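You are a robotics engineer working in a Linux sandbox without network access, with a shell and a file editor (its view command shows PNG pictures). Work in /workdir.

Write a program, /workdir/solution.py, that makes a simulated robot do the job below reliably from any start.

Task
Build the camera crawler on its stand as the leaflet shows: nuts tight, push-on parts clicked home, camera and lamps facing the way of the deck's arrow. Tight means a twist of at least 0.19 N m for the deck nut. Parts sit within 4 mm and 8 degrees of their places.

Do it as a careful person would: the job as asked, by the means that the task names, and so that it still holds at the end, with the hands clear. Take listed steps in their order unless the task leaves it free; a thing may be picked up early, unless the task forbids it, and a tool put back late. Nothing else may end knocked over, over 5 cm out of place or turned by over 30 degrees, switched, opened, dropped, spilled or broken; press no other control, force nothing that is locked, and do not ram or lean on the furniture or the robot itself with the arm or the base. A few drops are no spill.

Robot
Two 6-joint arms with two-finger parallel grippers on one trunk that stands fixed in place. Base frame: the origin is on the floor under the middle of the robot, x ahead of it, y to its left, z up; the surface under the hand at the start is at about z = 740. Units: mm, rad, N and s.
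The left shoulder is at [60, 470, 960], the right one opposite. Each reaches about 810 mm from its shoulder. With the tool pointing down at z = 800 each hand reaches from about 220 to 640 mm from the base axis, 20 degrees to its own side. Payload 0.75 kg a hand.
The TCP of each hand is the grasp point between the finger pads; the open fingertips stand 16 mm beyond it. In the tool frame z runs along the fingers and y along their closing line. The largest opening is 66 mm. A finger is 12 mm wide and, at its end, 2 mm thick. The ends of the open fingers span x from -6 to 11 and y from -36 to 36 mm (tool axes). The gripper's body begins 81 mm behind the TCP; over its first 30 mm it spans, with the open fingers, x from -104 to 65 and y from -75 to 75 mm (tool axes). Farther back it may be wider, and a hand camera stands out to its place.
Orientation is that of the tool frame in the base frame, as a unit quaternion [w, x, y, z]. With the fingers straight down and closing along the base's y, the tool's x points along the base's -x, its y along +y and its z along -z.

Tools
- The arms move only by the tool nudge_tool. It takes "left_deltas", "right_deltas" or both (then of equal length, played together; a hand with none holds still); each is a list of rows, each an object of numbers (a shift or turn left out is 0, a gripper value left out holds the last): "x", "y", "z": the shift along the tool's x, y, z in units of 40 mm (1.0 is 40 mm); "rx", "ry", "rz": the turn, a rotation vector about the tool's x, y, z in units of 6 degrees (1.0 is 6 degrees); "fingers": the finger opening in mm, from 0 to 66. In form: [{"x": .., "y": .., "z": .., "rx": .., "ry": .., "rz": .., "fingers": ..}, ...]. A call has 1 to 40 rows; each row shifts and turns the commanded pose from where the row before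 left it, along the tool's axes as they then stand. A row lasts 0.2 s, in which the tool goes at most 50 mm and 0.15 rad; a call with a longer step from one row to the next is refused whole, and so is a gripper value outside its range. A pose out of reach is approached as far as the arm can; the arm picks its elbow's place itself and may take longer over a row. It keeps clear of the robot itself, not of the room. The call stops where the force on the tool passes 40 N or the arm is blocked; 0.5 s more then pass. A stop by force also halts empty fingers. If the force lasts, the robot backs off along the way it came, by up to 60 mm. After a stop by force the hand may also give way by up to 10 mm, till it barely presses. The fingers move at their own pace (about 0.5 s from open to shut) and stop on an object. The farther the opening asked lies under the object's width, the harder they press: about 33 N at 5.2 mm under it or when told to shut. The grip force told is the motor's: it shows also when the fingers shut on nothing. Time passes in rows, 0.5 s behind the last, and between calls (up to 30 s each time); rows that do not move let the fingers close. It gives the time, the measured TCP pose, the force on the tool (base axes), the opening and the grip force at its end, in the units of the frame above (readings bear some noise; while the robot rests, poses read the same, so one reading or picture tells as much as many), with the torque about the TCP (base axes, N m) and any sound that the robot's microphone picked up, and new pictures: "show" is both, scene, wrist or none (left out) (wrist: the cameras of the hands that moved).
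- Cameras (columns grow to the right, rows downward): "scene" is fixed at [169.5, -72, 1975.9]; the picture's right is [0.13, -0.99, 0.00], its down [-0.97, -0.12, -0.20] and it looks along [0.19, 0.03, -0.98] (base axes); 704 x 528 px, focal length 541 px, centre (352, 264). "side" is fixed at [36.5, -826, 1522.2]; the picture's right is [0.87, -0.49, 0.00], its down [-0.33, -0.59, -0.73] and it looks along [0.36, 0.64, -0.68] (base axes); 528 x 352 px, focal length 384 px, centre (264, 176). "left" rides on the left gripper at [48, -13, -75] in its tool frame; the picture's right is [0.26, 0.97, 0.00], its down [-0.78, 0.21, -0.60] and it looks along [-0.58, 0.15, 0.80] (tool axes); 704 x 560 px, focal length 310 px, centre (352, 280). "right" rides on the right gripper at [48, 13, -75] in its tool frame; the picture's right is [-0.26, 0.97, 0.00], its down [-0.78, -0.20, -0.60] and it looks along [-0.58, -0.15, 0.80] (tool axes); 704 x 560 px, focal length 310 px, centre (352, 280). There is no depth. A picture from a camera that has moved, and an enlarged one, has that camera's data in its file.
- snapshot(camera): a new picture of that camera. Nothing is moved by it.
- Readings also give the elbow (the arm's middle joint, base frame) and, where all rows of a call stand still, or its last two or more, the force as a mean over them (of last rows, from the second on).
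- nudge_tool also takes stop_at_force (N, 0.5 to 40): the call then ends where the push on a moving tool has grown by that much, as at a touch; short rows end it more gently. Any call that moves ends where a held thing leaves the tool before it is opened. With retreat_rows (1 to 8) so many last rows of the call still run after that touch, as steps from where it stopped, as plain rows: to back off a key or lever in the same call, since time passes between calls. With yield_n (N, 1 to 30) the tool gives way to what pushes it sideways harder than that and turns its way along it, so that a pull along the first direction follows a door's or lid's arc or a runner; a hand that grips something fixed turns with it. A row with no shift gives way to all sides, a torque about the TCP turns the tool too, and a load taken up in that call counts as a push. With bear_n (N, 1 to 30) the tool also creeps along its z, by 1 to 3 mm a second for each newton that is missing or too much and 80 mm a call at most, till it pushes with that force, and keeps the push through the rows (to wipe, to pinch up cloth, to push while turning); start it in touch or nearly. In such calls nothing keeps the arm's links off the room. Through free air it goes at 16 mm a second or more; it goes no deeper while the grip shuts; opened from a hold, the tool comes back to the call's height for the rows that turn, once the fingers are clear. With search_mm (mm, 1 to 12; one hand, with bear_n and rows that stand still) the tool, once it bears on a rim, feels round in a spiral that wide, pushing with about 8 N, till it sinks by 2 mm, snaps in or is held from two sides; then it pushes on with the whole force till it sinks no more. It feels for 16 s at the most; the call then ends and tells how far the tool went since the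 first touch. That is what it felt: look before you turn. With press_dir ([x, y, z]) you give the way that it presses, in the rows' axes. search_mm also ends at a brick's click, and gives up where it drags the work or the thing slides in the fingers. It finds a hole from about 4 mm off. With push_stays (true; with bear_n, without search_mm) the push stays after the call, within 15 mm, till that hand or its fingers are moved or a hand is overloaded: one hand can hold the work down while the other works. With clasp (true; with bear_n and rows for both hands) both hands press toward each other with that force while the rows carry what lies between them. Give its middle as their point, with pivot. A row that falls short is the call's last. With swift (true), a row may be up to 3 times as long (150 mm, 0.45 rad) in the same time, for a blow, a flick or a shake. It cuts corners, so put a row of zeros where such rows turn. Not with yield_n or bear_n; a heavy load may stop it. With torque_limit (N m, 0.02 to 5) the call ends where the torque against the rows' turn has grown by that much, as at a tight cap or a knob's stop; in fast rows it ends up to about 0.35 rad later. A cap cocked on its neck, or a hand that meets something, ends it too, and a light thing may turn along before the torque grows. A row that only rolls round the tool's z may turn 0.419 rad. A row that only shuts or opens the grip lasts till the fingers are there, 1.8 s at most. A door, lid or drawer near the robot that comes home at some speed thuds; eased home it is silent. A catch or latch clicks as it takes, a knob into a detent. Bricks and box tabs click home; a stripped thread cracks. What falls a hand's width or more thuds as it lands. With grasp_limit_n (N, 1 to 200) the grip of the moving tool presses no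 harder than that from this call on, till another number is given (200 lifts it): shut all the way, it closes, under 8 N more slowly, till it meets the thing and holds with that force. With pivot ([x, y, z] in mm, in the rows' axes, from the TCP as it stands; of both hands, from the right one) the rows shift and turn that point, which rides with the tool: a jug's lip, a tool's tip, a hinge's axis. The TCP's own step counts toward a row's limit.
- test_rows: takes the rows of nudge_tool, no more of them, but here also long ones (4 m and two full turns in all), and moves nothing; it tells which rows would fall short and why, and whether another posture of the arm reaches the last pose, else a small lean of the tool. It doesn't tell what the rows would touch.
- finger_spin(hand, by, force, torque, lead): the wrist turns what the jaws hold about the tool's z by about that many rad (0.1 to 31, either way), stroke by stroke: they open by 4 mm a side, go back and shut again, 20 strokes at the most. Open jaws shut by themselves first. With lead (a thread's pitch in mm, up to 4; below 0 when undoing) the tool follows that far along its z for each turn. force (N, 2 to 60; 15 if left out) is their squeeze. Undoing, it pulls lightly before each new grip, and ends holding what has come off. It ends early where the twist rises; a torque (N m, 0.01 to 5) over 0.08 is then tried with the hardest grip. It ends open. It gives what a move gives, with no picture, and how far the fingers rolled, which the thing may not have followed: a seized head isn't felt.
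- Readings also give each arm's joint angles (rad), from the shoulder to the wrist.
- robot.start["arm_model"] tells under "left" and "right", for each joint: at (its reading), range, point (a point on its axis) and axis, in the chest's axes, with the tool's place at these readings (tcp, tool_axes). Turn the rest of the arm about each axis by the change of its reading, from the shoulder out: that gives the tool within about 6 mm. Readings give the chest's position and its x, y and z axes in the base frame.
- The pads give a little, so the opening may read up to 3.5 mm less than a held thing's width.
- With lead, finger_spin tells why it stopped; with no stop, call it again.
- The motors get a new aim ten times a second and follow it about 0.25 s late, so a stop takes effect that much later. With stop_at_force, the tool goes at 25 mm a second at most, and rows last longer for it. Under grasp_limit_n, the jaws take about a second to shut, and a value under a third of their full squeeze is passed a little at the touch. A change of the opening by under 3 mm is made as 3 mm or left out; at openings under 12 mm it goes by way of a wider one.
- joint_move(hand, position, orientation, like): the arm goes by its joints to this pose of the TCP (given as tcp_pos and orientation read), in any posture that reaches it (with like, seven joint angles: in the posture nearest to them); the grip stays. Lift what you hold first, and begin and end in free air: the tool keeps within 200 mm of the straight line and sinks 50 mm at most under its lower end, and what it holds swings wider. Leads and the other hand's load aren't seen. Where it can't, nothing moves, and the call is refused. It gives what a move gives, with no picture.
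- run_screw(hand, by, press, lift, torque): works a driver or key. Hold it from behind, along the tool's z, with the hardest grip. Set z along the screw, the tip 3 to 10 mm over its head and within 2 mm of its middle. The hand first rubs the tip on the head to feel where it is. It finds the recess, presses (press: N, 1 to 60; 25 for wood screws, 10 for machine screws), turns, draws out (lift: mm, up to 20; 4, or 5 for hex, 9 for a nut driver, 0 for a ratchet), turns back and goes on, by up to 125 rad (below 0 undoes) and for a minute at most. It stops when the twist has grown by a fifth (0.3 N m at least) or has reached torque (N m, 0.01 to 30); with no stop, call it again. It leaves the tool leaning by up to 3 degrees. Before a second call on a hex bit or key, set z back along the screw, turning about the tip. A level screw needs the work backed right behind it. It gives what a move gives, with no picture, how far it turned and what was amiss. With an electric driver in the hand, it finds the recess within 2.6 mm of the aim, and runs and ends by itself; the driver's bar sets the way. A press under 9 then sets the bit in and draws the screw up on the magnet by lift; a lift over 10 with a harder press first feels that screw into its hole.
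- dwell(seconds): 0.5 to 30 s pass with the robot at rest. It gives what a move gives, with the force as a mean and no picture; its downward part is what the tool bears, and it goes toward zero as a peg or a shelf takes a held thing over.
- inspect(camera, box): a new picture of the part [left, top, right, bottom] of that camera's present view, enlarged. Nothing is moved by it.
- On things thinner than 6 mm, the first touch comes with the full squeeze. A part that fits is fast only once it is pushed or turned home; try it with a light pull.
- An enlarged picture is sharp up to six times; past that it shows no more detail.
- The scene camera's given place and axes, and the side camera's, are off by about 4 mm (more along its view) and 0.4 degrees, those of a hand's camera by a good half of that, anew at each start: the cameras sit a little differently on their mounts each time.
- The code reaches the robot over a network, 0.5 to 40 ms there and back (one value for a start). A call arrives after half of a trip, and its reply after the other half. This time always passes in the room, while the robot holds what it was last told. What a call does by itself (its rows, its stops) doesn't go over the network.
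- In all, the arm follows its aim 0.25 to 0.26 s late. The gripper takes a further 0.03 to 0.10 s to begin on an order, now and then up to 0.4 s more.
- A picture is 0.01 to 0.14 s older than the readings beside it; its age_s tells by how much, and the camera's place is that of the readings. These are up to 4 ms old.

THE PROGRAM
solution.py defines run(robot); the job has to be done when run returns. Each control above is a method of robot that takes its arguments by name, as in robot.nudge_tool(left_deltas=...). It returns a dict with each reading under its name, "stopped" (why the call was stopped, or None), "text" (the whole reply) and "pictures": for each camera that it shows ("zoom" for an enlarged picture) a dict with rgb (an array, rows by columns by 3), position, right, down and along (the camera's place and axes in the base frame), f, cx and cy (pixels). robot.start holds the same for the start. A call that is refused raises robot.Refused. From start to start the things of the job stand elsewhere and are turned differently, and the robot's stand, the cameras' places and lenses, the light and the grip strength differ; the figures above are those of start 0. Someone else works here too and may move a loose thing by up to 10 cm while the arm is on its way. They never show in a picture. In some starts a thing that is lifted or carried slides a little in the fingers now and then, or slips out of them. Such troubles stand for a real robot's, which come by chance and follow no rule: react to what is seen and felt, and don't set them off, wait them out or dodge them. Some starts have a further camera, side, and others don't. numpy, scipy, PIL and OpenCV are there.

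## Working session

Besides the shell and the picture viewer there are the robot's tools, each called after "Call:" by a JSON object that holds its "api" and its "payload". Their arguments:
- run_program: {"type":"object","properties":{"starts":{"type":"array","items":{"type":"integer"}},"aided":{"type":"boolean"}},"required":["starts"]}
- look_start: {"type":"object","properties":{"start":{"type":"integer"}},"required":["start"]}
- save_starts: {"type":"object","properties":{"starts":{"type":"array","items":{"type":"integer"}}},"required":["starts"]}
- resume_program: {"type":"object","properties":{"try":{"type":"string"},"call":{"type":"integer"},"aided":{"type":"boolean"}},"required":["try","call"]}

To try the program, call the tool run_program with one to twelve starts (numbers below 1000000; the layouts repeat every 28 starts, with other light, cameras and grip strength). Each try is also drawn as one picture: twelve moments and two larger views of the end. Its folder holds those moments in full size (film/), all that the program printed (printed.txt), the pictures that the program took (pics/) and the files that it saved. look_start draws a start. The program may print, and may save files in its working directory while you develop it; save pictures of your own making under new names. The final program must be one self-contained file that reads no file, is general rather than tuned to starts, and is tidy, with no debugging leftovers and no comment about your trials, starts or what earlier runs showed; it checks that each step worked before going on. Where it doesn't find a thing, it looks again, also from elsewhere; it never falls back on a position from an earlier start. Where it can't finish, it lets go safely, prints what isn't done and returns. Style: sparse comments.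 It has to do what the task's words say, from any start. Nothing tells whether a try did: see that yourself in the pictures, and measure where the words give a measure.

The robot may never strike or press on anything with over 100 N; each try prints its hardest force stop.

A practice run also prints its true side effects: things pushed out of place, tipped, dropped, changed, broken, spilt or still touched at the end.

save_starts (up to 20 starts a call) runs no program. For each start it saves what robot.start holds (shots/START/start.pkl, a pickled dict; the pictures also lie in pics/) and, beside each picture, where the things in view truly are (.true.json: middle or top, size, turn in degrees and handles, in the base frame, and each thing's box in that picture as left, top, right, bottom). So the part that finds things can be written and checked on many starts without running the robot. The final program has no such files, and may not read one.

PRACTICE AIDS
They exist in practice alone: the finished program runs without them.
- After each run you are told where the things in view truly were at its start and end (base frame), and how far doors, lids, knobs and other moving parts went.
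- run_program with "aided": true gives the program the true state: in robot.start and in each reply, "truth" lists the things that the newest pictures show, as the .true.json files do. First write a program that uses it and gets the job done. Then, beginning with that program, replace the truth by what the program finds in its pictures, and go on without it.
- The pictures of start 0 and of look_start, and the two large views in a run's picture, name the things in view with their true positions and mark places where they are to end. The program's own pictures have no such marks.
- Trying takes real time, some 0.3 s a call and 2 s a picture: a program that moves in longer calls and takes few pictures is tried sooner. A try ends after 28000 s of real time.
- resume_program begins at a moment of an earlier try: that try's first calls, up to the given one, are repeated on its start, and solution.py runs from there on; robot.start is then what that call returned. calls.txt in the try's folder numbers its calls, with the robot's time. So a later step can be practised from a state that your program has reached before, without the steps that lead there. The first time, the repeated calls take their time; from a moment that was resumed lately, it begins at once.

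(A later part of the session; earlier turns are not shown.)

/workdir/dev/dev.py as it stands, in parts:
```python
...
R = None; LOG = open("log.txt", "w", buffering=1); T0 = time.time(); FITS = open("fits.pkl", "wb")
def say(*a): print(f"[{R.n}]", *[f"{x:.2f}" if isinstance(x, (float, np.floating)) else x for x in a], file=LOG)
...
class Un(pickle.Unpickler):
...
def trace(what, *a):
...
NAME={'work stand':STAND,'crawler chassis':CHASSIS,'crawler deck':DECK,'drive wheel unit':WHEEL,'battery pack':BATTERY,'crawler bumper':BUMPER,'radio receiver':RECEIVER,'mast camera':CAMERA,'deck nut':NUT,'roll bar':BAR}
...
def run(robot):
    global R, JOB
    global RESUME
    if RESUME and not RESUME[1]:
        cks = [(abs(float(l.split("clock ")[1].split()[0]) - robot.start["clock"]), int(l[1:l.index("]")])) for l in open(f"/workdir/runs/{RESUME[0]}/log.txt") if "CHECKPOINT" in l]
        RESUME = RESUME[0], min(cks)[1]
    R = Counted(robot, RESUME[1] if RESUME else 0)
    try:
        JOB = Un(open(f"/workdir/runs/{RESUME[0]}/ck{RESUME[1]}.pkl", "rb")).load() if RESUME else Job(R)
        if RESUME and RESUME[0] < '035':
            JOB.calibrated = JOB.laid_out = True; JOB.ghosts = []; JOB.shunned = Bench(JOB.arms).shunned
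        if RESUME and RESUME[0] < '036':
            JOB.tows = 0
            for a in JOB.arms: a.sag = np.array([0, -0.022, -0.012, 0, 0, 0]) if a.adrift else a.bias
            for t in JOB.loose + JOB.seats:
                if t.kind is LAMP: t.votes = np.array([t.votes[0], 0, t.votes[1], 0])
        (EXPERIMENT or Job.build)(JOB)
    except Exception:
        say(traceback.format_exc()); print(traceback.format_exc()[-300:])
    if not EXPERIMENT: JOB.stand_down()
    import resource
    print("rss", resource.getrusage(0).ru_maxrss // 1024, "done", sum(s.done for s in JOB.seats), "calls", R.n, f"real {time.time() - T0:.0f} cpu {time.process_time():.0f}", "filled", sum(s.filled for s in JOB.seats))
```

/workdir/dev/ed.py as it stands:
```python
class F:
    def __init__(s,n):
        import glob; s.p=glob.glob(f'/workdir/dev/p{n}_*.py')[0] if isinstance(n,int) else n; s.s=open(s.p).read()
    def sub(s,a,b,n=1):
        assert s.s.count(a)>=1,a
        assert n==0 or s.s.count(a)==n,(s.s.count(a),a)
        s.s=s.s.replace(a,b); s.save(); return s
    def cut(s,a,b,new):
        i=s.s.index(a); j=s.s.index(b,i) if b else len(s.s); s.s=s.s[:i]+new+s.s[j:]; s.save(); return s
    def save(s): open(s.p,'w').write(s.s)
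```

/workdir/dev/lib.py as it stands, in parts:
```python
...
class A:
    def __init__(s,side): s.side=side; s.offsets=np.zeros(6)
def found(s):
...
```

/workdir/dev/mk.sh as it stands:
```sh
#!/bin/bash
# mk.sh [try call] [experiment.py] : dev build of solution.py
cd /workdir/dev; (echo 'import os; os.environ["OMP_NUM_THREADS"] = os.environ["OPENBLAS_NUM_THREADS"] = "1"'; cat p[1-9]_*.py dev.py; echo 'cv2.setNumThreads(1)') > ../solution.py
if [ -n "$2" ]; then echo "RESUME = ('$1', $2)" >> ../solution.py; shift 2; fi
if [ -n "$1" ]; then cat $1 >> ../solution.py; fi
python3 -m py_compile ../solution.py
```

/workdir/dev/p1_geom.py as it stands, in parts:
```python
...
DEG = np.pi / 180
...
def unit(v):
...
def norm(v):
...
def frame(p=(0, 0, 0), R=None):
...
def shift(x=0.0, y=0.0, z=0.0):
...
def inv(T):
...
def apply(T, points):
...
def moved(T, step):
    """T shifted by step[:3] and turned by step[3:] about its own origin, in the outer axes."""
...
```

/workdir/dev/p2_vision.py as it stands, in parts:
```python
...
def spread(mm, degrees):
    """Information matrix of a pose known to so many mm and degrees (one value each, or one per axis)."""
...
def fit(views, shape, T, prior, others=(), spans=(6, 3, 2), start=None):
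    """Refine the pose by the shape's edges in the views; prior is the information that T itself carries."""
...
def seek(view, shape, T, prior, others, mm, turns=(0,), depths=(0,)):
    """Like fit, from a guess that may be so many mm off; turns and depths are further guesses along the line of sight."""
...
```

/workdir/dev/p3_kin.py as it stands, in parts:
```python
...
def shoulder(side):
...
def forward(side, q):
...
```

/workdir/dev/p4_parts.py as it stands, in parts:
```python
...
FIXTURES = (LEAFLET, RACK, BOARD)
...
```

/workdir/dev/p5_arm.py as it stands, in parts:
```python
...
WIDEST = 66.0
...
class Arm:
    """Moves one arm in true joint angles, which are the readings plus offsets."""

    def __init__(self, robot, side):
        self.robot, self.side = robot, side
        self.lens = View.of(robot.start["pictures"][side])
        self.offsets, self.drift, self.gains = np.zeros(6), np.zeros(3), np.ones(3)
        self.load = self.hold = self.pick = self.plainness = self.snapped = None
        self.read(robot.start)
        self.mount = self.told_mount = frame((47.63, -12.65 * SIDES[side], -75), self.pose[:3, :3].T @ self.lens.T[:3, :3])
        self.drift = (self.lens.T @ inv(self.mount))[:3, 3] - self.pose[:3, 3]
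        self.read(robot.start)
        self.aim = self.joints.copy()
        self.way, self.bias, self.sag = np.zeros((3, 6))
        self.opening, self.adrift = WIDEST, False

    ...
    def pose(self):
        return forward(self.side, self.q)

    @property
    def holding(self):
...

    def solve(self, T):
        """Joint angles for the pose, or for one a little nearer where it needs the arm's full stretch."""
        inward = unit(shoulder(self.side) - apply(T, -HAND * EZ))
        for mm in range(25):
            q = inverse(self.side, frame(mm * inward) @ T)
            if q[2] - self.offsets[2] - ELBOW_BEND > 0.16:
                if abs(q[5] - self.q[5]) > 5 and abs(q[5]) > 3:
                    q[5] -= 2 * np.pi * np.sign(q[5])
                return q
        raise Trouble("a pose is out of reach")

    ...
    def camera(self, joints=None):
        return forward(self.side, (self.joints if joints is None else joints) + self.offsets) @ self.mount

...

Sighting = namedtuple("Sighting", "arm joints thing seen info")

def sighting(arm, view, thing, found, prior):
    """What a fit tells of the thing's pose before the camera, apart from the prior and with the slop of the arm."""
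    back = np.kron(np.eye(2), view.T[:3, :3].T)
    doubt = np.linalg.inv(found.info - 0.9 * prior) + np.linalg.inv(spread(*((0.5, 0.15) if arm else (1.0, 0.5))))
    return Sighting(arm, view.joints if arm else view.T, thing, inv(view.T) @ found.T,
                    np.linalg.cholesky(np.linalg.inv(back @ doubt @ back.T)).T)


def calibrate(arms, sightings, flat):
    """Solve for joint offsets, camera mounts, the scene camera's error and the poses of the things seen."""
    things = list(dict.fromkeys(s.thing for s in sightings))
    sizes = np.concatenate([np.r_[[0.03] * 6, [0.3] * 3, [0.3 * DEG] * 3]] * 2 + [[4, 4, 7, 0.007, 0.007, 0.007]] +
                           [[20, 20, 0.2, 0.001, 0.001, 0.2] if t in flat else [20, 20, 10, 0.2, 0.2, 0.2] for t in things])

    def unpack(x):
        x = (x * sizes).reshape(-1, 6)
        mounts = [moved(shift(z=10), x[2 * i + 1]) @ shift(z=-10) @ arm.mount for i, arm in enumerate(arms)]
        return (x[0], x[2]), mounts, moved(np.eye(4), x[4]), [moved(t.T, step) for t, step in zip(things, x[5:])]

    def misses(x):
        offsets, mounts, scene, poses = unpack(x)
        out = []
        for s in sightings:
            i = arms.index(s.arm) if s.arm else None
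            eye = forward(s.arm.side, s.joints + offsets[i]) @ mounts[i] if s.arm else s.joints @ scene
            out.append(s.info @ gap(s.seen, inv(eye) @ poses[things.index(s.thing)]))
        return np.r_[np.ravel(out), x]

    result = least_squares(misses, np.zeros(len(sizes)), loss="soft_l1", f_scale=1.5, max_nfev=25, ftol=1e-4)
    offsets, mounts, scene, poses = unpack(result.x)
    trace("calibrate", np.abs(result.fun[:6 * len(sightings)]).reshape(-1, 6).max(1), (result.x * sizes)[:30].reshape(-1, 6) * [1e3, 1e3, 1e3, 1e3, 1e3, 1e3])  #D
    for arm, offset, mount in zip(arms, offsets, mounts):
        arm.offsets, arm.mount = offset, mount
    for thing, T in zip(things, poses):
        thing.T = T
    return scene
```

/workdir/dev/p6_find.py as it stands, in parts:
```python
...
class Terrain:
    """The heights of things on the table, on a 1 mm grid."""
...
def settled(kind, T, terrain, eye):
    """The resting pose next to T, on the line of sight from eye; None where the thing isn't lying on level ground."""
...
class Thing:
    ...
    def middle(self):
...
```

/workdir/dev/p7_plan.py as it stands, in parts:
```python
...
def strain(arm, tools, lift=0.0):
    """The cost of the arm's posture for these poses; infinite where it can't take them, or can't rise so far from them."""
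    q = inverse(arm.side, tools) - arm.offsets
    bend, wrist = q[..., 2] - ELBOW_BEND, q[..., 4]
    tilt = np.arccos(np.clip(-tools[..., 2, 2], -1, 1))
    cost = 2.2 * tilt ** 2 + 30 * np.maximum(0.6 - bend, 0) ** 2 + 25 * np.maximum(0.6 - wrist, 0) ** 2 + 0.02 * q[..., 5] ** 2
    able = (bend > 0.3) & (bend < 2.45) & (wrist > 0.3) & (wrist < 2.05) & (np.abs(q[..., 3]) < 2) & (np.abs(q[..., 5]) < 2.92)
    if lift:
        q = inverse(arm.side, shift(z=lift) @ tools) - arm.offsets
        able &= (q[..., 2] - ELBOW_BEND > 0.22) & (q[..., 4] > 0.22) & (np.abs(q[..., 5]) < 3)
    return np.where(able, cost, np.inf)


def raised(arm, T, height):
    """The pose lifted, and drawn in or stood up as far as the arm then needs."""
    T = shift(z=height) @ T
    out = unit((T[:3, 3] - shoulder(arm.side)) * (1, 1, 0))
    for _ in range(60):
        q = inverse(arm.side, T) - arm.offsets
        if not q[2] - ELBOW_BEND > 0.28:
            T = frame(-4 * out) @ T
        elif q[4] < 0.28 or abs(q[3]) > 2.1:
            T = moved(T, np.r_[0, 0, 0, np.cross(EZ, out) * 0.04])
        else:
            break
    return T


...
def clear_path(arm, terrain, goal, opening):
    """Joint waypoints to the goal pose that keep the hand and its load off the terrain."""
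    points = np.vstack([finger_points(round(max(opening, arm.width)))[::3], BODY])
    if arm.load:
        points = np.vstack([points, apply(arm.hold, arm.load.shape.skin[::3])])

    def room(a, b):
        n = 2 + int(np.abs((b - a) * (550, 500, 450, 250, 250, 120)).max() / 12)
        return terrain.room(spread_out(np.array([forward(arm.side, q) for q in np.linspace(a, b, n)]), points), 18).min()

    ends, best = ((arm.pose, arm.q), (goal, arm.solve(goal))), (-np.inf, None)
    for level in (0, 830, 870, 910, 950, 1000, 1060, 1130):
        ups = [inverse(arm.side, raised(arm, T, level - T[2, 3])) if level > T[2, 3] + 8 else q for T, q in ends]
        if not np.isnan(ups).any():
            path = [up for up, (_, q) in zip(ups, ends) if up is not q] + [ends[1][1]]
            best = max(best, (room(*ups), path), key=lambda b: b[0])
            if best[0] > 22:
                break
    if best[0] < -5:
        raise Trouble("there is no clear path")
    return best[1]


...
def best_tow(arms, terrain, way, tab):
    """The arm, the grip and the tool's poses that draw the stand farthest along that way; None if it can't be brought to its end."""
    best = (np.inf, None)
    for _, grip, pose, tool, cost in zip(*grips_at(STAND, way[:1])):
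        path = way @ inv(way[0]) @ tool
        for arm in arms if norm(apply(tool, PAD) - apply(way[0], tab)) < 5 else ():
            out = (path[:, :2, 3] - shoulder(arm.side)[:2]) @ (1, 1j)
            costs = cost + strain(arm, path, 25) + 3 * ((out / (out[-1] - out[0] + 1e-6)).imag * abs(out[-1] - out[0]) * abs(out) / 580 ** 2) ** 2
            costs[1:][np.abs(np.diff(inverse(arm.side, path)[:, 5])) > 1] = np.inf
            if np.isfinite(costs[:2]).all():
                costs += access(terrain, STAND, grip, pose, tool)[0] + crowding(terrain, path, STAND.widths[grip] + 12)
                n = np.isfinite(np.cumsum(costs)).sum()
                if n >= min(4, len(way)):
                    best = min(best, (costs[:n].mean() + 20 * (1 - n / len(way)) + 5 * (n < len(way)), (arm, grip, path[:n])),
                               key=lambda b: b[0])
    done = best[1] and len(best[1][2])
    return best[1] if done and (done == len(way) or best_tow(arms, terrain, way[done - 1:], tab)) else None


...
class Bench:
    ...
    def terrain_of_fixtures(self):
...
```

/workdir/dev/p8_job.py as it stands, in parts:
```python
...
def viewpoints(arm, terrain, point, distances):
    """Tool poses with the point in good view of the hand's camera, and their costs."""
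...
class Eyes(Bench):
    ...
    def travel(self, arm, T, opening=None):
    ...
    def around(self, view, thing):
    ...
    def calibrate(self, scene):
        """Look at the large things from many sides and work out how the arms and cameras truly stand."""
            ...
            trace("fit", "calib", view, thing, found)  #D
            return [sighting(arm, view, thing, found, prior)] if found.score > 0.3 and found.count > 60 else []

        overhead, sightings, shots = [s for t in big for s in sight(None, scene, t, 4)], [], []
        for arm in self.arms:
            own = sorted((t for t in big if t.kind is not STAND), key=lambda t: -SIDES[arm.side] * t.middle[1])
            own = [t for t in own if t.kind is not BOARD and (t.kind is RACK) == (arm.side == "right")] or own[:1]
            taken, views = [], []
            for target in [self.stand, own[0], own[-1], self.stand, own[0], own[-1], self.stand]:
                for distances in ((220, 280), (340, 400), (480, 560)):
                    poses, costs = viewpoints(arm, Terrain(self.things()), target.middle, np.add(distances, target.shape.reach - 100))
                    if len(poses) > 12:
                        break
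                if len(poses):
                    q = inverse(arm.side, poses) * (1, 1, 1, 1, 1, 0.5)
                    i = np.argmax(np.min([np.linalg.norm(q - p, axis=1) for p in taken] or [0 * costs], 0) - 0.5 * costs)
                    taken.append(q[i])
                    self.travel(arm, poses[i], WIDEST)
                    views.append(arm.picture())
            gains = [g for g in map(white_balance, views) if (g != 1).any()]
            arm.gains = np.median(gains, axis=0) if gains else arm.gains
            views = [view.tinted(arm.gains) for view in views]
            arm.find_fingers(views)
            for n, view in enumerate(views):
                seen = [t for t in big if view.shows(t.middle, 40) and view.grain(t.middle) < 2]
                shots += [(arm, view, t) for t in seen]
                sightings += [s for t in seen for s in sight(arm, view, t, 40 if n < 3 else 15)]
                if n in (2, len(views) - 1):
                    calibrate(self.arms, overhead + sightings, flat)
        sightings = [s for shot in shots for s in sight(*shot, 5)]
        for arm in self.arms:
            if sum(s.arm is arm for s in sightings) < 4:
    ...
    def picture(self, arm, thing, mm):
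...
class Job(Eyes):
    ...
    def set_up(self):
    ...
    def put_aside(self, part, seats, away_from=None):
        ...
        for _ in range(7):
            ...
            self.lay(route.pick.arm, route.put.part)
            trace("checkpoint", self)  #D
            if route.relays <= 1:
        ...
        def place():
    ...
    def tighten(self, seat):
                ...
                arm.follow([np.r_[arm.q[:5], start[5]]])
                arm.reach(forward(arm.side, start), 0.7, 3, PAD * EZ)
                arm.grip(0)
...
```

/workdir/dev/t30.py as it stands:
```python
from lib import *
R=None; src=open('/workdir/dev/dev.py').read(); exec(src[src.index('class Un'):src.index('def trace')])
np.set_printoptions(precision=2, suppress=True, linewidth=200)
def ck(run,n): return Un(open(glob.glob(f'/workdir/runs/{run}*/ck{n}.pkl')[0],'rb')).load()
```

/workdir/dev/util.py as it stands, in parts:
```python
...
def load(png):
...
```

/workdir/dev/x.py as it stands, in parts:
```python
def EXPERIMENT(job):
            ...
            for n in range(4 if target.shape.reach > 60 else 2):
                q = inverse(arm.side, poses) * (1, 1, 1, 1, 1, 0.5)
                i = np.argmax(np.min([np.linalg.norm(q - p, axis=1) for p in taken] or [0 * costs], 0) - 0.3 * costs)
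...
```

```bash
cd /workdir/dev; mkdir -p old5; cp p[1-8]_*.py dev.py old5/; cat > e1.py <<'EOF'
from ed import F
f=F(5)
f.sub('''    """Moves one arm in true joint angles, which are the readings plus offsets."""''','''    """Moves one arm in true joint angles, which are the readings plus offsets; base is how far it stands off its place."""''')
f.sub("self.offsets, self.drift, self.gains = np.zeros(6), np.zeros(3), np.ones(3)","self.offsets, self.base, self.drift, self.gains = np.zeros(6), np.eye(4), np.zeros(3), np.ones(3)")
f.sub('''        return forward(self.side, self.q)

''','''        return self.forward(self.q)

''')
f.sub('''    def solve(self, T):''','''    def forward(self, q):
        return self.base @ forward(self.side, q)

    def inverse(self, T):
        return inverse(self.side, inv(self.base) @ T)

    def solve(self, T):''')
f.sub("q = inverse(self.side, frame(mm * inward) @ T)","q = self.inverse(frame(mm * inward) @ T)")
f.sub("return forward(self.side, (self.joints if joints is None else joints) + self.offsets) @ self.mount","return self.forward((self.joints if joints is None else joints) + self.offsets) @ self.mount")
f.cut('def calibrate(arms, sightings, flat):',None,'''def calibrate(arms, sightings, flat):
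    """Solve for each arm's joint offsets, camera mount and base, the scene camera's error and the poses of the things seen."""
    things = list(dict.fromkeys(s.thing for s in sightings))
    sizes = np.array([[0.03] * 6, [0.3] * 3 + [0.3 * DEG] * 3, [5, 5, 1.2, 0.007, 0.007, 0.001]] * 2 + [[4, 4, 7, 0.007, 0.007, 0.007]] +
                     [[20, 20, 0.2, 0.001, 0.001, 0.2] if t in flat else [20, 20, 10, 0.2, 0.2, 0.2] for t in things])
    pivots = {arm: frame(shoulder(arm.side)) for arm in arms}

    def unpack(x):
        x = x.reshape(-1, 6) * sizes
        models = {arm: (offsets, moved(shift(z=10), mount) @ shift(z=-10) @ arm.mount, moved(pivots[arm], base) @ inv(pivots[arm]))
                  for arm, (offsets, mount, base) in zip(arms, np.split(x[:6], 2))}
        return models, moved(np.eye(4), x[6]), {t: moved(t.T, step) for t, step in zip(things, x[7:])}

    def misses(x):
        models, scene, poses = unpack(x)
        eyes = {}
        for s in sightings:
            if s.view not in eyes:
                offsets, mount, base = models.get(s.arm, [None] * 3)
                eyes[s.view] = inv(base @ forward(s.arm.side, s.view.joints + offsets) @ mount if s.arm else s.view.T @ scene)
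        now = np.array([eyes[s.view] @ poses[s.thing] for s in sightings])
        turns = Rotation.from_matrix(now[:, :3, :3] @ seen[:, :3, :3].transpose(0, 2, 1)).as_rotvec()
        return np.r_[np.einsum("nij,nj->ni", infos, np.c_[(now - seen)[:, :3, 3], turns]).ravel(), x]

    seen, infos = np.array([s.seen for s in sightings]), np.array([s.info for s in sightings])
    result = least_squares(misses, np.zeros(sizes.size), loss="soft_l1", f_scale=1.5, max_nfev=25, ftol=1e-4)
    models, scene, poses = unpack(result.x)
    trace("calibrate", np.abs(result.fun[:6 * len(sightings)]).reshape(-1, 6).max(1), (result.x.reshape(-1, 6) * sizes)[:7] * 1e3)  #D
    for arm in arms:
        arm.offsets, arm.mount, arm.base = models[arm]
    for thing in things:
        thing.T = poses[thing]
    return scene
''')
f.sub('Sighting = namedtuple("Sighting", "arm joints thing seen info")','Sighting = namedtuple("Sighting", "arm view thing seen info")')
f.sub('''    return Sighting(arm, view.joints if arm else view.T, thing, inv(view.T) @ found.T,
                    np.linalg.cholesky(np.linalg.inv(back @ doubt @ back.T)).T)''','''    return Sighting(arm, view, thing, inv(view.T) @ found.T, np.linalg.cholesky(np.linalg.inv(back @ doubt @ back.T)).T)''')
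f=F(7)
f.sub("q = inverse(arm.side, tools) - arm.offsets","q = arm.inverse(tools) - arm.offsets")
f.sub("q = inverse(arm.side, shift(z=lift) @ tools) - arm.offsets","q = arm.inverse(shift(z=lift) @ tools) - arm.offsets")
f.sub("q = inverse(arm.side, T) - arm.offsets","q = arm.inverse(T) - arm.offsets")
f.sub("forward(arm.side, q) for q in","arm.forward(q) for q in")
f.sub("inverse(arm.side, raised(","arm.inverse(raised(")
f.sub("inverse(arm.side, path)","arm.inverse(path)")
f=F(8)
f.sub("inverse(arm.side, poses)","arm.inverse(poses)")
f.sub("forward(arm.side, start)","arm.forward(start)",0)
f=F('lib.py')
f.sub("s.offsets=np.zeros(6)","s.offsets=np.zeros(6); s.base=np.eye(4)\n    forward=Arm.forward; inverse=Arm.inverse")
f=F('dev.py')
f.sub("        (EXPERIMENT or","        for a in JOB.arms: a.base = getattr(a, 'base', np.eye(4))\n        (EXPERIMENT or")
f=F('t30.py')
f.sub("def ck(run,n): return Un(open(glob.glob(f'/workdir/runs/{run}*/ck{n}.pkl')[0],'rb')).load()","def ck(run,n):\n    j=Un(open(glob.glob(f'/workdir/runs/{run}*/ck{n}.pkl')[0],'rb')).load()\n    for a in j.arms: a.base=getattr(a,'base',np.eye(4))\n    return j")
EOF
python3 e1.py; grep -n "forward(\|inverse(" p[5-8]_*.py | cut -c1-150; sed -n 1,110p p2_vision.py
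```

```text
p5_arm.py:62:        joints = inverse(self.side, told)
p5_arm.py:75:        return self.forward(self.q)
p5_arm.py:81:    def forward(self, q):
p5_arm.py:82:        return self.base @ forward(self.side, q)
p5_arm.py:84:    def inverse(self, T):
p5_arm.py:85:        return inverse(self.side, inv(self.base) @ T)
p5_arm.py:91:            q = self.inverse(frame(mm * inward) @ T)
p5_arm.py:101:            poses = [forward(self.side, q) for q in np.linspace(self.aim, aim, n + 1)]
p5_arm.py:140:        self.send([{}] * 5, bear_n=force, search_mm=search, press_dir=(-forward(self.side, self.aim)[2, :3]).tolist())
p5_arm.py:151:            T = forward(self.side, aim)
p5_arm.py:214:        return self.forward((self.joints if joints is None else joints) + self.offsets) @ self.mount
p5_arm.py:224:        joints = inverse(self.side, view.T @ inv(self.told_mount))
p5_arm.py:271:                eyes[s.view] = inv(base @ forward(s.arm.side, s.view.joints + offsets) @ mount if s.arm else s.view.T @ scene)
p7_plan.py:78:    q = arm.inverse(tools) - arm.offsets
p7_plan.py:84:        q = arm.inverse(shift(z=lift) @ tools) - arm.offsets
p7_plan.py:94:        q = arm.inverse(T) - arm.offsets
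p7_plan.py:271:        return terrain.room(spread_out(np.array([arm.forward(q) for q in np.linspace(a, b, n)]), points), 18).min()
p7_plan.py:275:        ups = [arm.inverse(raised(arm, T, level - T[2, 3])) if level > T[2, 3] + 8 else q for T, q in ends]
p7_plan.py:310:            costs[1:][np.abs(np.diff(arm.inverse(path)[:, 5])) > 1] = np.inf
p8_job.py:177:                    q = arm.inverse(poses) * (1, 1, 1, 1, 1, 0.5)
p8_job.py:651:                arm.reach(arm.forward(start), 0.7, 3, PAD * EZ)
p8_job.py:659:                    trace("say", "roll", arm.q[5], twist, rise, arm.width, gap(arm.forward(start), arm.pose)[:3], arm.reply["stopped"] i


# ---------------------------------------------------------------- pictures

ORANGE, RED, YELLOW, GREEN, MOSS, BLUE, WOOD, SLATE, BLACK, WHITE, METAL, FINGER, ANY = range(13)
COLOURS = np.array([(215, 125, 68), (165, 47, 45), (200, 158, 40), (72, 145, 88), (75, 110, 95), (80, 112, 190),
                    (180, 158, 120), (72, 74, 81), (38, 38, 40), (210, 209, 207), (150, 151, 157), (25, 25, 25),
                    (140, 140, 140)], np.float32)
TABLE_GREY = np.array([150, 155, 162], np.float32)
TOLERANCE = np.array([0.3, 0.36, 0.28, 0.26, 0.2, 0.3, 0.2, 0.22, 0.26, 0.2, 0.4, 0.3, 9], np.float32)
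TINT = np.array([[0.707, -0.707, 0], [0.408, 0.408, -0.816]], np.float32).T


def tint(rgb):
    return rgb @ TINT / (rgb.mean(-1, keepdims=True) + 12)


TINTS = tint(COLOURS)


class View:
    """A picture with its camera; T is the camera's pose (x right, y down, z along)."""

    def __init__(self, rgb, f, cx, cy, T):
        self.rgb, self.f, self.centre, self.T = rgb, f, np.array([cx, cy]), T
        self.size, self.hidden = np.array(rgb.shape[1::-1]), []

    @classmethod
    def of(cls, picture, gains=1.0):
        u, _, vt = np.linalg.svd(np.array([picture[k] for k in ("right", "down", "along")], float).T)
        return cls(picture["rgb"], picture["f"], picture["cx"], picture["cy"], frame(picture["position"], u @ vt)).tinted(gains)

    def tinted(self, gains):
        self.rgb = np.clip(self.rgb * np.float32(gains) + 0.5, 0, 255).astype(np.uint8)
        self.__dict__.pop("smooth", None)
        return self

    @cached_property
    def smooth(self):
        return cv2.GaussianBlur(cv2.cvtColor(self.rgb, cv2.COLOR_RGB2RGBA).astype(np.float32), (0, 0), 0.7)

    def cut(self, point, mm):
        """The part of the view within so many mm of that point."""
        uv, r = self.pixels(point), mm / self.grain(point)
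        lo = np.clip(uv - r, 0, self.size - 8).astype(int)
        hi = np.clip(uv + r, lo + 8, self.size).astype(int)
        return View(self.rgb[lo[1]:hi[1], lo[0]:hi[0]], self.f, *(self.centre - lo), self.T)

    def rays(self, uv):
        uv = np.asarray(uv, float)
        return np.concatenate([(uv - self.centre) / self.f, np.ones_like(uv[..., :1])], -1)

    def render(self, things):
        """The paint that each pixel shows of these (shape, pose) pairs."""
        paints = np.full(self.rgb.shape[:2], ANY)
        depths = np.full(paints.shape, np.inf)
        for shape, T in things:
            uv = self.pixels(apply(T, shape.corners.reshape(-1, 3)))
            (u0, v0), (u1, v1) = (np.clip(a, 0, self.size).astype(int) for a in (uv.min(0), uv.max(0) + 1))
            v, u = np.mgrid[v0:v1, u0:u1].reshape(2, -1)
            depth, paint, _ = shape.cast(inv(self.T) @ T, self.rays(np.c_[u, v] + 0.5))
            k = depth < depths[v, u]
            depths[v[k], u[k]], paints[v[k], u[k]] = depth[k], paint[k]
        return paints

    def shrunk(self, k):
        if k < 1.25:
            return self
        rgb = cv2.resize(self.rgb, None, fx=1 / k, fy=1 / k, interpolation=cv2.INTER_AREA)
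        view = View(rgb, self.f / k, *(self.centre / k), self.T)
        view.hidden = self.hidden
        return view

    def pixels(self, points):
        c = apply(inv(self.T), points)
        return self.centre + self.f * c[..., :2] / np.maximum(c[..., 2:], 1)

    def grain(self, point):
        """Millimetres a pixel at that point."""
        return max(apply(inv(self.T), point)[2], 20) / self.f

    def shows(self, point, margin=0):
        uv = self.pixels(point)
        return ((uv > margin) & (uv < self.size - margin)).all(-1)

    def on_level(self, uv, z):
        d = self.rays(uv) @ self.T[:3, :3].T
        return self.T[:3, 3] + d * (z - self.T[2, 3]) / d[..., 2:]

    def sample(self, uv):
        flat = (uv - 0.5).astype(np.float32).reshape(len(uv), -1, 2)
        out = cv2.remap(self.smooth, flat, None, cv2.INTER_LINEAR, borderMode=cv2.BORDER_REPLICATE)
        return out[..., :3].reshape(*uv.shape[:-1], 3)


def cast(things, eye, rays):
    """Depth, paint and normal of the nearest of (shape, pose) pairs along each ray of a camera at eye."""
    depth, paint, normal = np.full(len(rays), 1e4), np.full(len(rays), ANY), np.tile(eye[2, :3], (len(rays), 1))
    if len(rays):
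        lo, hi, back = rays.min(0)[:2], rays.max(0)[:2], inv(eye)
        for shape, T in things:
            T = back @ T
            c = apply(T, shape.middle)
            if c[2] > 1.5 * shape.reach:
                uv = c[:2] / c[2]
                if norm(uv - np.clip(uv, lo, hi)) > shape.reach * (1 + norm(uv)) / (c[2] - shape.reach):
                    continue
            d, p, n = shape.cast(T, rays)
            k = d < depth
            depth[k], paint[k], normal[k] = d[k], p[k], n[k]
```

```bash
cd /workdir/dev; cat > e2.py <<'EOF'
from ed import F
f=F(8)
f.sub('''            for target in [self.stand, own[0], own[-1], self.stand, own[0], own[-1], self.stand]:
                for distances in ((220, 280), (340, 400), (480, 560)):
                    poses, costs = viewpoints(arm, Terrain(self.things()), target.middle, np.add(distances, target.shape.reach - 100))
''','''            for n, target in enumerate([self.stand, own[0], own[-1]] * 4):
                for distance in (90, 150, 260, 400)[n < 6:]:
                    poses, costs = viewpoints(arm, Terrain(self.things()), target.middle, np.add((0, 50), distance + 0.7 * target.shape.reach))
''')
f.sub("if n in (2, len(views) - 1):","if n in (2, 5, len(views) - 1):")
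EOF
python3 e2.py; cat > x.py <<'EOF'
def EXPERIMENT(job):
    job.set_up()
    out = []
    good = [t for t in job.loose if t.kind not in FIXTURES]
    prior = spread(25, 6); ter = job.terrain_of_fixtures()
    tr = R.snapshot(camera="scene")["truth"]; tr = tr["things"] if isinstance(tr, dict) else tr
    for arm in job.arms:
        for target in sorted(good, key=lambda t: t.middle[1]):
            poses, costs = viewpoints(arm, Terrain(job.things()), target.middle, np.add((110, 150), target.shape.reach * 0.7))
            if len(poses) < 3 or costs.min() > 3: continue
            i = np.argmin(costs + 4 * (unit((poses @ arm.mount)[:, :3, 3] - target.middle)[:, 2] - 0.8) ** 2)
            try: job.travel(arm, poses[i], WIDEST)
            except Trouble: continue
            view = job.picture(arm, target, 15)
            found = seek(view, target.shape, target.T, prior, job.around(view, target), 10)
            found = fit([view], target.shape, found.T, prior, job.around(view, target), (4, 2))
            trace("fit", "look", view, target, found)
            S = settled(target.kind, found.T, ter, view.T[:3, 3]); c = apply(found.T, target.shape.middle)
            e = min([c - np.array(x["centre"]) for x in tr if NAME.get(x["name"]) is target.kind], key=norm, default=np.zeros(3) * np.nan)
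            say("ERR", arm.side, target.kind.name.replace(" ", "_"), found.score, *c.round(), "|", *e, "|", (c - apply(S, target.shape.middle))[2] if S is not None else np.nan, "|", norm(c - view.T[:3, 3]))
    trace("checkpoint", job)
EOF
./mk.sh x.py
```

```text
(no output)
```

Call:
{"api": "run_program", "payload": {"starts": [1008,1010,1013,1014], "aided": true}}

```text
start 1008: the program ran to its end; ended at 316 s after 122 calls; force stops 0; side effects: none; picture: runs/039_start1008/film.png
truly, at the start (base frame, mm): work stand middle [512.0, -15.0, 768.0], turned -118.0 degrees; crawler chassis middle [437.0, 473.0, 776.0], turned 159.0 degrees; drive wheel unit middle [479.0, -251.0, 787.0], turned -90.0 degrees; drive wheel unit middle [479.0, -339.0, 787.0], turned -90.0 degrees; drive wheel unit middle [361.0, -71.0, 768.0], turned -97.0 degrees; drive wheel unit middle [652.0, -465.0, 769.0], turned -70.0 degrees; battery pack middle [492.0, 161.0, 760.0], turned 112.0 degrees; crawler bumper middle [296.0, -490.0, 757.0], turned -171.0 degrees; crawler bumper middle [404.0, -541.0, 750.0], turned 56.0 degrees; crawler deck middle [541.0, 292.0, 766.0], turned 2.0 degrees; roll bar middle [467.0, -413.0, 799.0], turned 0.0 degrees; roll bar middle [467.0, -459.0, 799.0], turned 0.0 degrees; radio receiver middle [313.0, 339.0, 761.0], turned 156.0 degrees; mast camera middle [479.0, -162.0, 760.0], turned 3.0 degrees; deck nut middle [317.0, -166.0, 752.0], turned 86.0 degrees; deck nut middle [695.0, -302.0, 752.0], turned -116.0 degrees
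truly, at the end (base frame, mm): work stand middle [512.0, -15.0, 768.0], turned -118.0 degrees; crawler chassis middle [437.0, 473.0, 776.0], turned 159.0 degrees; drive wheel unit middle [479.0, -251.0, 787.0], turned -90.0 degrees; drive wheel unit middle [479.0, -339.0, 787.0], turned -90.0 degrees; drive wheel unit middle [361.0, -71.0, 768.0], turned -97.0 degrees; drive wheel unit middle [652.0, -465.0, 769.0], turned -70.0 degrees; battery pack middle [492.0, 161.0, 760.0], turned 112.0 degrees; crawler bumper middle [296.0, -490.0, 757.0], turned -171.0 degrees; crawler bumper middle [404.0, -541.0, 750.0], turned 56.0 degrees; crawler deck middle [541.0, 292.0, 766.0], turned 2.0 degrees; roll bar middle [467.0, -413.0, 799.0], turned 0.0 degrees; roll bar middle [467.0, -459.0, 799.0], turned 0.0 degrees; radio receiver middle [313.0, 339.0, 761.0], turned 156.0 degrees; mast camera middle [479.0, -162.0, 760.0], turned 3.0 degrees; deck nut middle [317.0, -166.0, 752.0], turned 86.0 degrees; deck nut middle [695.0, -302.0, 752.0], turned -116.0 degrees
rss 348 done 0 calls 122 real 203 cpu 59 filled 0

start 1010: the program ran to its end; ended at 321 s after 125 calls; force stops 0; side effects: none; picture: runs/039_start1010/film.png
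truly, at the start (base frame, mm): work stand middle [579.0, 162.0, 768.0], turned 95.0 degrees; crawler chassis middle [483.0, 593.0, 778.0], turned -91.0 degrees; drive wheel unit middle [498.0, -45.0, 772.0], turned 140.0 degrees; drive wheel unit middle [529.0, -189.0, 787.0], turned -90.0 degrees; drive wheel unit middle [619.0, -101.0, 787.0], turned -90.0 degrees; drive wheel unit middle [619.0, -189.0, 787.0], turned -90.0 degrees; battery pack middle [417.0, 373.0, 762.0], turned -91.0 degrees; crawler bumper middle [371.0, -222.0, 759.0], turned -54.0 degrees; crawler bumper middle [337.0, -391.0, 750.0], turned -173.0 degrees; crawler deck middle [554.0, 371.0, 769.0], turned -1.0 degrees; roll bar middle [517.0, -263.0, 799.0], turned 0.0 degrees; roll bar middle [517.0, -309.0, 799.0], turned 0.0 degrees; radio receiver middle [363.0, 18.0, 752.0], turned 15.0 degrees; mast camera middle [681.0, -369.0, 760.0], turned -32.0 degrees; deck nut middle [419.0, -310.0, 761.0], turned -21.0 degrees; deck nut middle [431.0, -417.0, 752.0], turned -81.0 degrees
truly, at the end (base frame, mm): work stand middle [579.0, 162.0, 768.0], turned 95.0 degrees; crawler chassis middle [483.0, 593.0, 778.0], turned -91.0 degrees; drive wheel unit middle [498.0, -45.0, 772.0], turned 140.0 degrees; drive wheel unit middle [529.0, -189.0, 787.0], turned -90.0 degrees; drive wheel unit middle [619.0, -101.0, 787.0], turned -90.0 degrees; drive wheel unit middle [619.0, -189.0, 787.0], turned -90.0 degrees; battery pack middle [417.0, 373.0, 762.0], turned -91.0 degrees; crawler bumper middle [371.0, -222.0, 759.0], turned -54.0 degrees; crawler bumper middle [337.0, -391.0, 750.0], turned -173.0 degrees; crawler deck middle [554.0, 371.0, 769.0], turned -1.0 degrees; roll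 bar middle [517.0, -263.0, 799.0], turned 0.0 degrees; roll bar middle [517.0, -299.0, 799.0], turned 0.0 degrees; radio receiver middle [363.0, 18.0, 752.0], turned 15.0 degrees; mast camera middle [681.0, -369.0, 760.0], turned -32.0 degrees; deck nut middle [419.0, -310.0, 761.0], turned -21.0 degrees; deck nut middle [431.0, -417.0, 752.0], turned -81.0 degrees
rss 401 done 0 calls 125 real 202 cpu 57 filled 0

start 1013: the program ran to its end; ended at 327 s after 127 calls; force stops 0; side effects: none; picture: runs/039_start1013/film.png
truly, at the start (base frame, mm): work stand middle [520.0, 20.0, 768.0], turned -90.0 degrees; crawler chassis middle [462.0, 469.0, 776.0], turned -1.0 degrees; drive wheel unit middle [515.0, -137.0, 768.0], turned 93.0 degrees; drive wheel unit middle [529.0, -289.0, 787.0], turned -90.0 degrees; drive wheel unit middle [623.0, -40.0, 768.0], turned 7.0 degrees; drive wheel unit middle [619.0, -289.0, 787.0], turned -90.0 degrees; battery pack middle [426.0, 244.0, 762.0], turned -91.0 degrees; crawler bumper middle [304.0, -408.0, 750.0], turned 173.0 degrees; crawler bumper middle [413.0, -530.0, 750.0], turned 79.0 degrees; crawler deck middle [563.0, 241.0, 769.0], turned -1.0 degrees; roll bar middle [517.0, -363.0, 799.0], turned 0.0 degrees; roll bar middle [517.0, -409.0, 799.0], turned 0.0 degrees; radio receiver middle [305.0, 410.0, 752.0], turned -174.0 degrees; mast camera middle [674.0, -404.0, 760.0], turned 110.0 degrees; deck nut middle [418.0, -15.0, 752.0], turned -63.0 degrees; deck nut middle [409.0, 45.0, 752.0], turned -128.0 degrees
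truly, at the end (base frame, mm): work stand middle [520.0, 20.0, 768.0], turned -90.0 degrees; crawler chassis middle [462.0, 469.0, 776.0], turned -1.0 degrees; drive wheel unit middle [515.0, -137.0, 768.0], turned 93.0 degrees; drive wheel unit middle [529.0, -289.0, 787.0], turned -90.0 degrees; drive wheel unit middle [623.0, -40.0, 768.0], turned 7.0 degrees; drive wheel unit middle [619.0, -289.0, 787.0], turned -90.0 degrees; battery pack middle [426.0, 244.0, 762.0], turned -91.0 degrees; crawler bumper middle [304.0, -408.0, 750.0], turned 173.0 degrees; crawler bumper middle [413.0, -530.0, 750.0], turned 79.0 degrees; crawler deck middle [563.0, 241.0, 769.0], turned -1.0 degrees; roll bar middle [517.0, -363.0, 799.0], turned 0.0 degrees; roll bar middle [517.0, -409.0, 799.0], turned 0.0 degrees; radio receiver middle [305.0, 410.0, 752.0], turned -174.0 degrees; mast camera middle [674.0, -404.0, 760.0], turned 110.0 degrees; deck nut middle [418.0, -15.0, 752.0], turned -63.0 degrees; deck nut middle [409.0, 45.0, 752.0], turned -128.0 degrees
rss 391 done 0 calls 127 real 208 cpu 60 filled 0

start 1014: the program ran to its end; ended at 324 s after 127 calls; force stops 0; side effects: none; picture: runs/039_start1014/film.png
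truly, at the start (base frame, mm): work stand middle [513.0, 52.0, 768.0], turned 171.0 degrees; crawler chassis middle [539.0, 455.0, 779.0], turned -6.0 degrees; drive wheel unit middle [466.0, -120.0, 768.0], turned -145.0 degrees; drive wheel unit middle [529.0, -289.0, 787.0], turned -90.0 degrees; drive wheel unit middle [336.0, -213.0, 772.0], turned 90.0 degrees; drive wheel unit middle [690.0, -437.0, 770.0], turned 26.0 degrees; battery pack middle [405.0, 285.0, 762.0], turned -97.0 degrees; crawler bumper middle [549.0, -517.0, 750.0], turned -125.0 degrees; crawler bumper middle [345.0, -533.0, 750.0], turned 172.0 degrees; crawler deck middle [541.0, 268.0, 769.0], turned -7.0 degrees; roll bar middle [517.0, -363.0, 799.0], turned 0.0 degrees; roll bar middle [517.0, -409.0, 799.0], turned 0.0 degrees; radio receiver middle [354.0, 389.0, 761.0], turned -89.0 degrees; mast camera middle [485.0, -205.0, 769.0], turned -6.0 degrees; deck nut middle [315.0, -293.0, 752.0], turned -170.0 degrees; deck nut middle [336.0, -369.0, 761.0], turned 133.0 degrees
truly, at the end (base frame, mm): work stand middle [513.0, 52.0, 768.0], turned 171.0 degrees; crawler chassis middle [539.0, 455.0, 779.0], turned -6.0 degrees; drive wheel unit middle [465.0, -121.0, 768.0], turned -147.0 degrees; drive wheel unit middle [529.0, -289.0, 787.0], turned -90.0 degrees; drive wheel unit middle [336.0, -213.0, 772.0], turned 90.0 degrees; drive wheel unit middle [690.0, -437.0, 770.0], turned 26.0 degrees; battery pack middle [405.0, 285.0, 762.0], turned -97.0 degrees; crawler bumper middle [549.0, -517.0, 750.0], turned -125.0 degrees; crawler bumper middle [345.0, -533.0, 750.0], turned 172.0 degrees; crawler deck middle [541.0, 268.0, 769.0], turned -7.0 degrees; roll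 bar middle [517.0, -363.0, 799.0], turned 0.0 degrees; roll bar middle [517.0, -409.0, 799.0], turned 0.0 degrees; radio receiver middle [354.0, 389.0, 761.0], turned -89.0 degrees; mast camera middle [485.0, -205.0, 769.0], turned -6.0 degrees; deck nut middle [315.0, -293.0, 752.0], turned -170.0 degrees; deck nut middle [336.0, -369.0, 761.0], turned 133.0 degrees
rss 334 done 0 calls 127 real 207 cpu 61 filled 0
```

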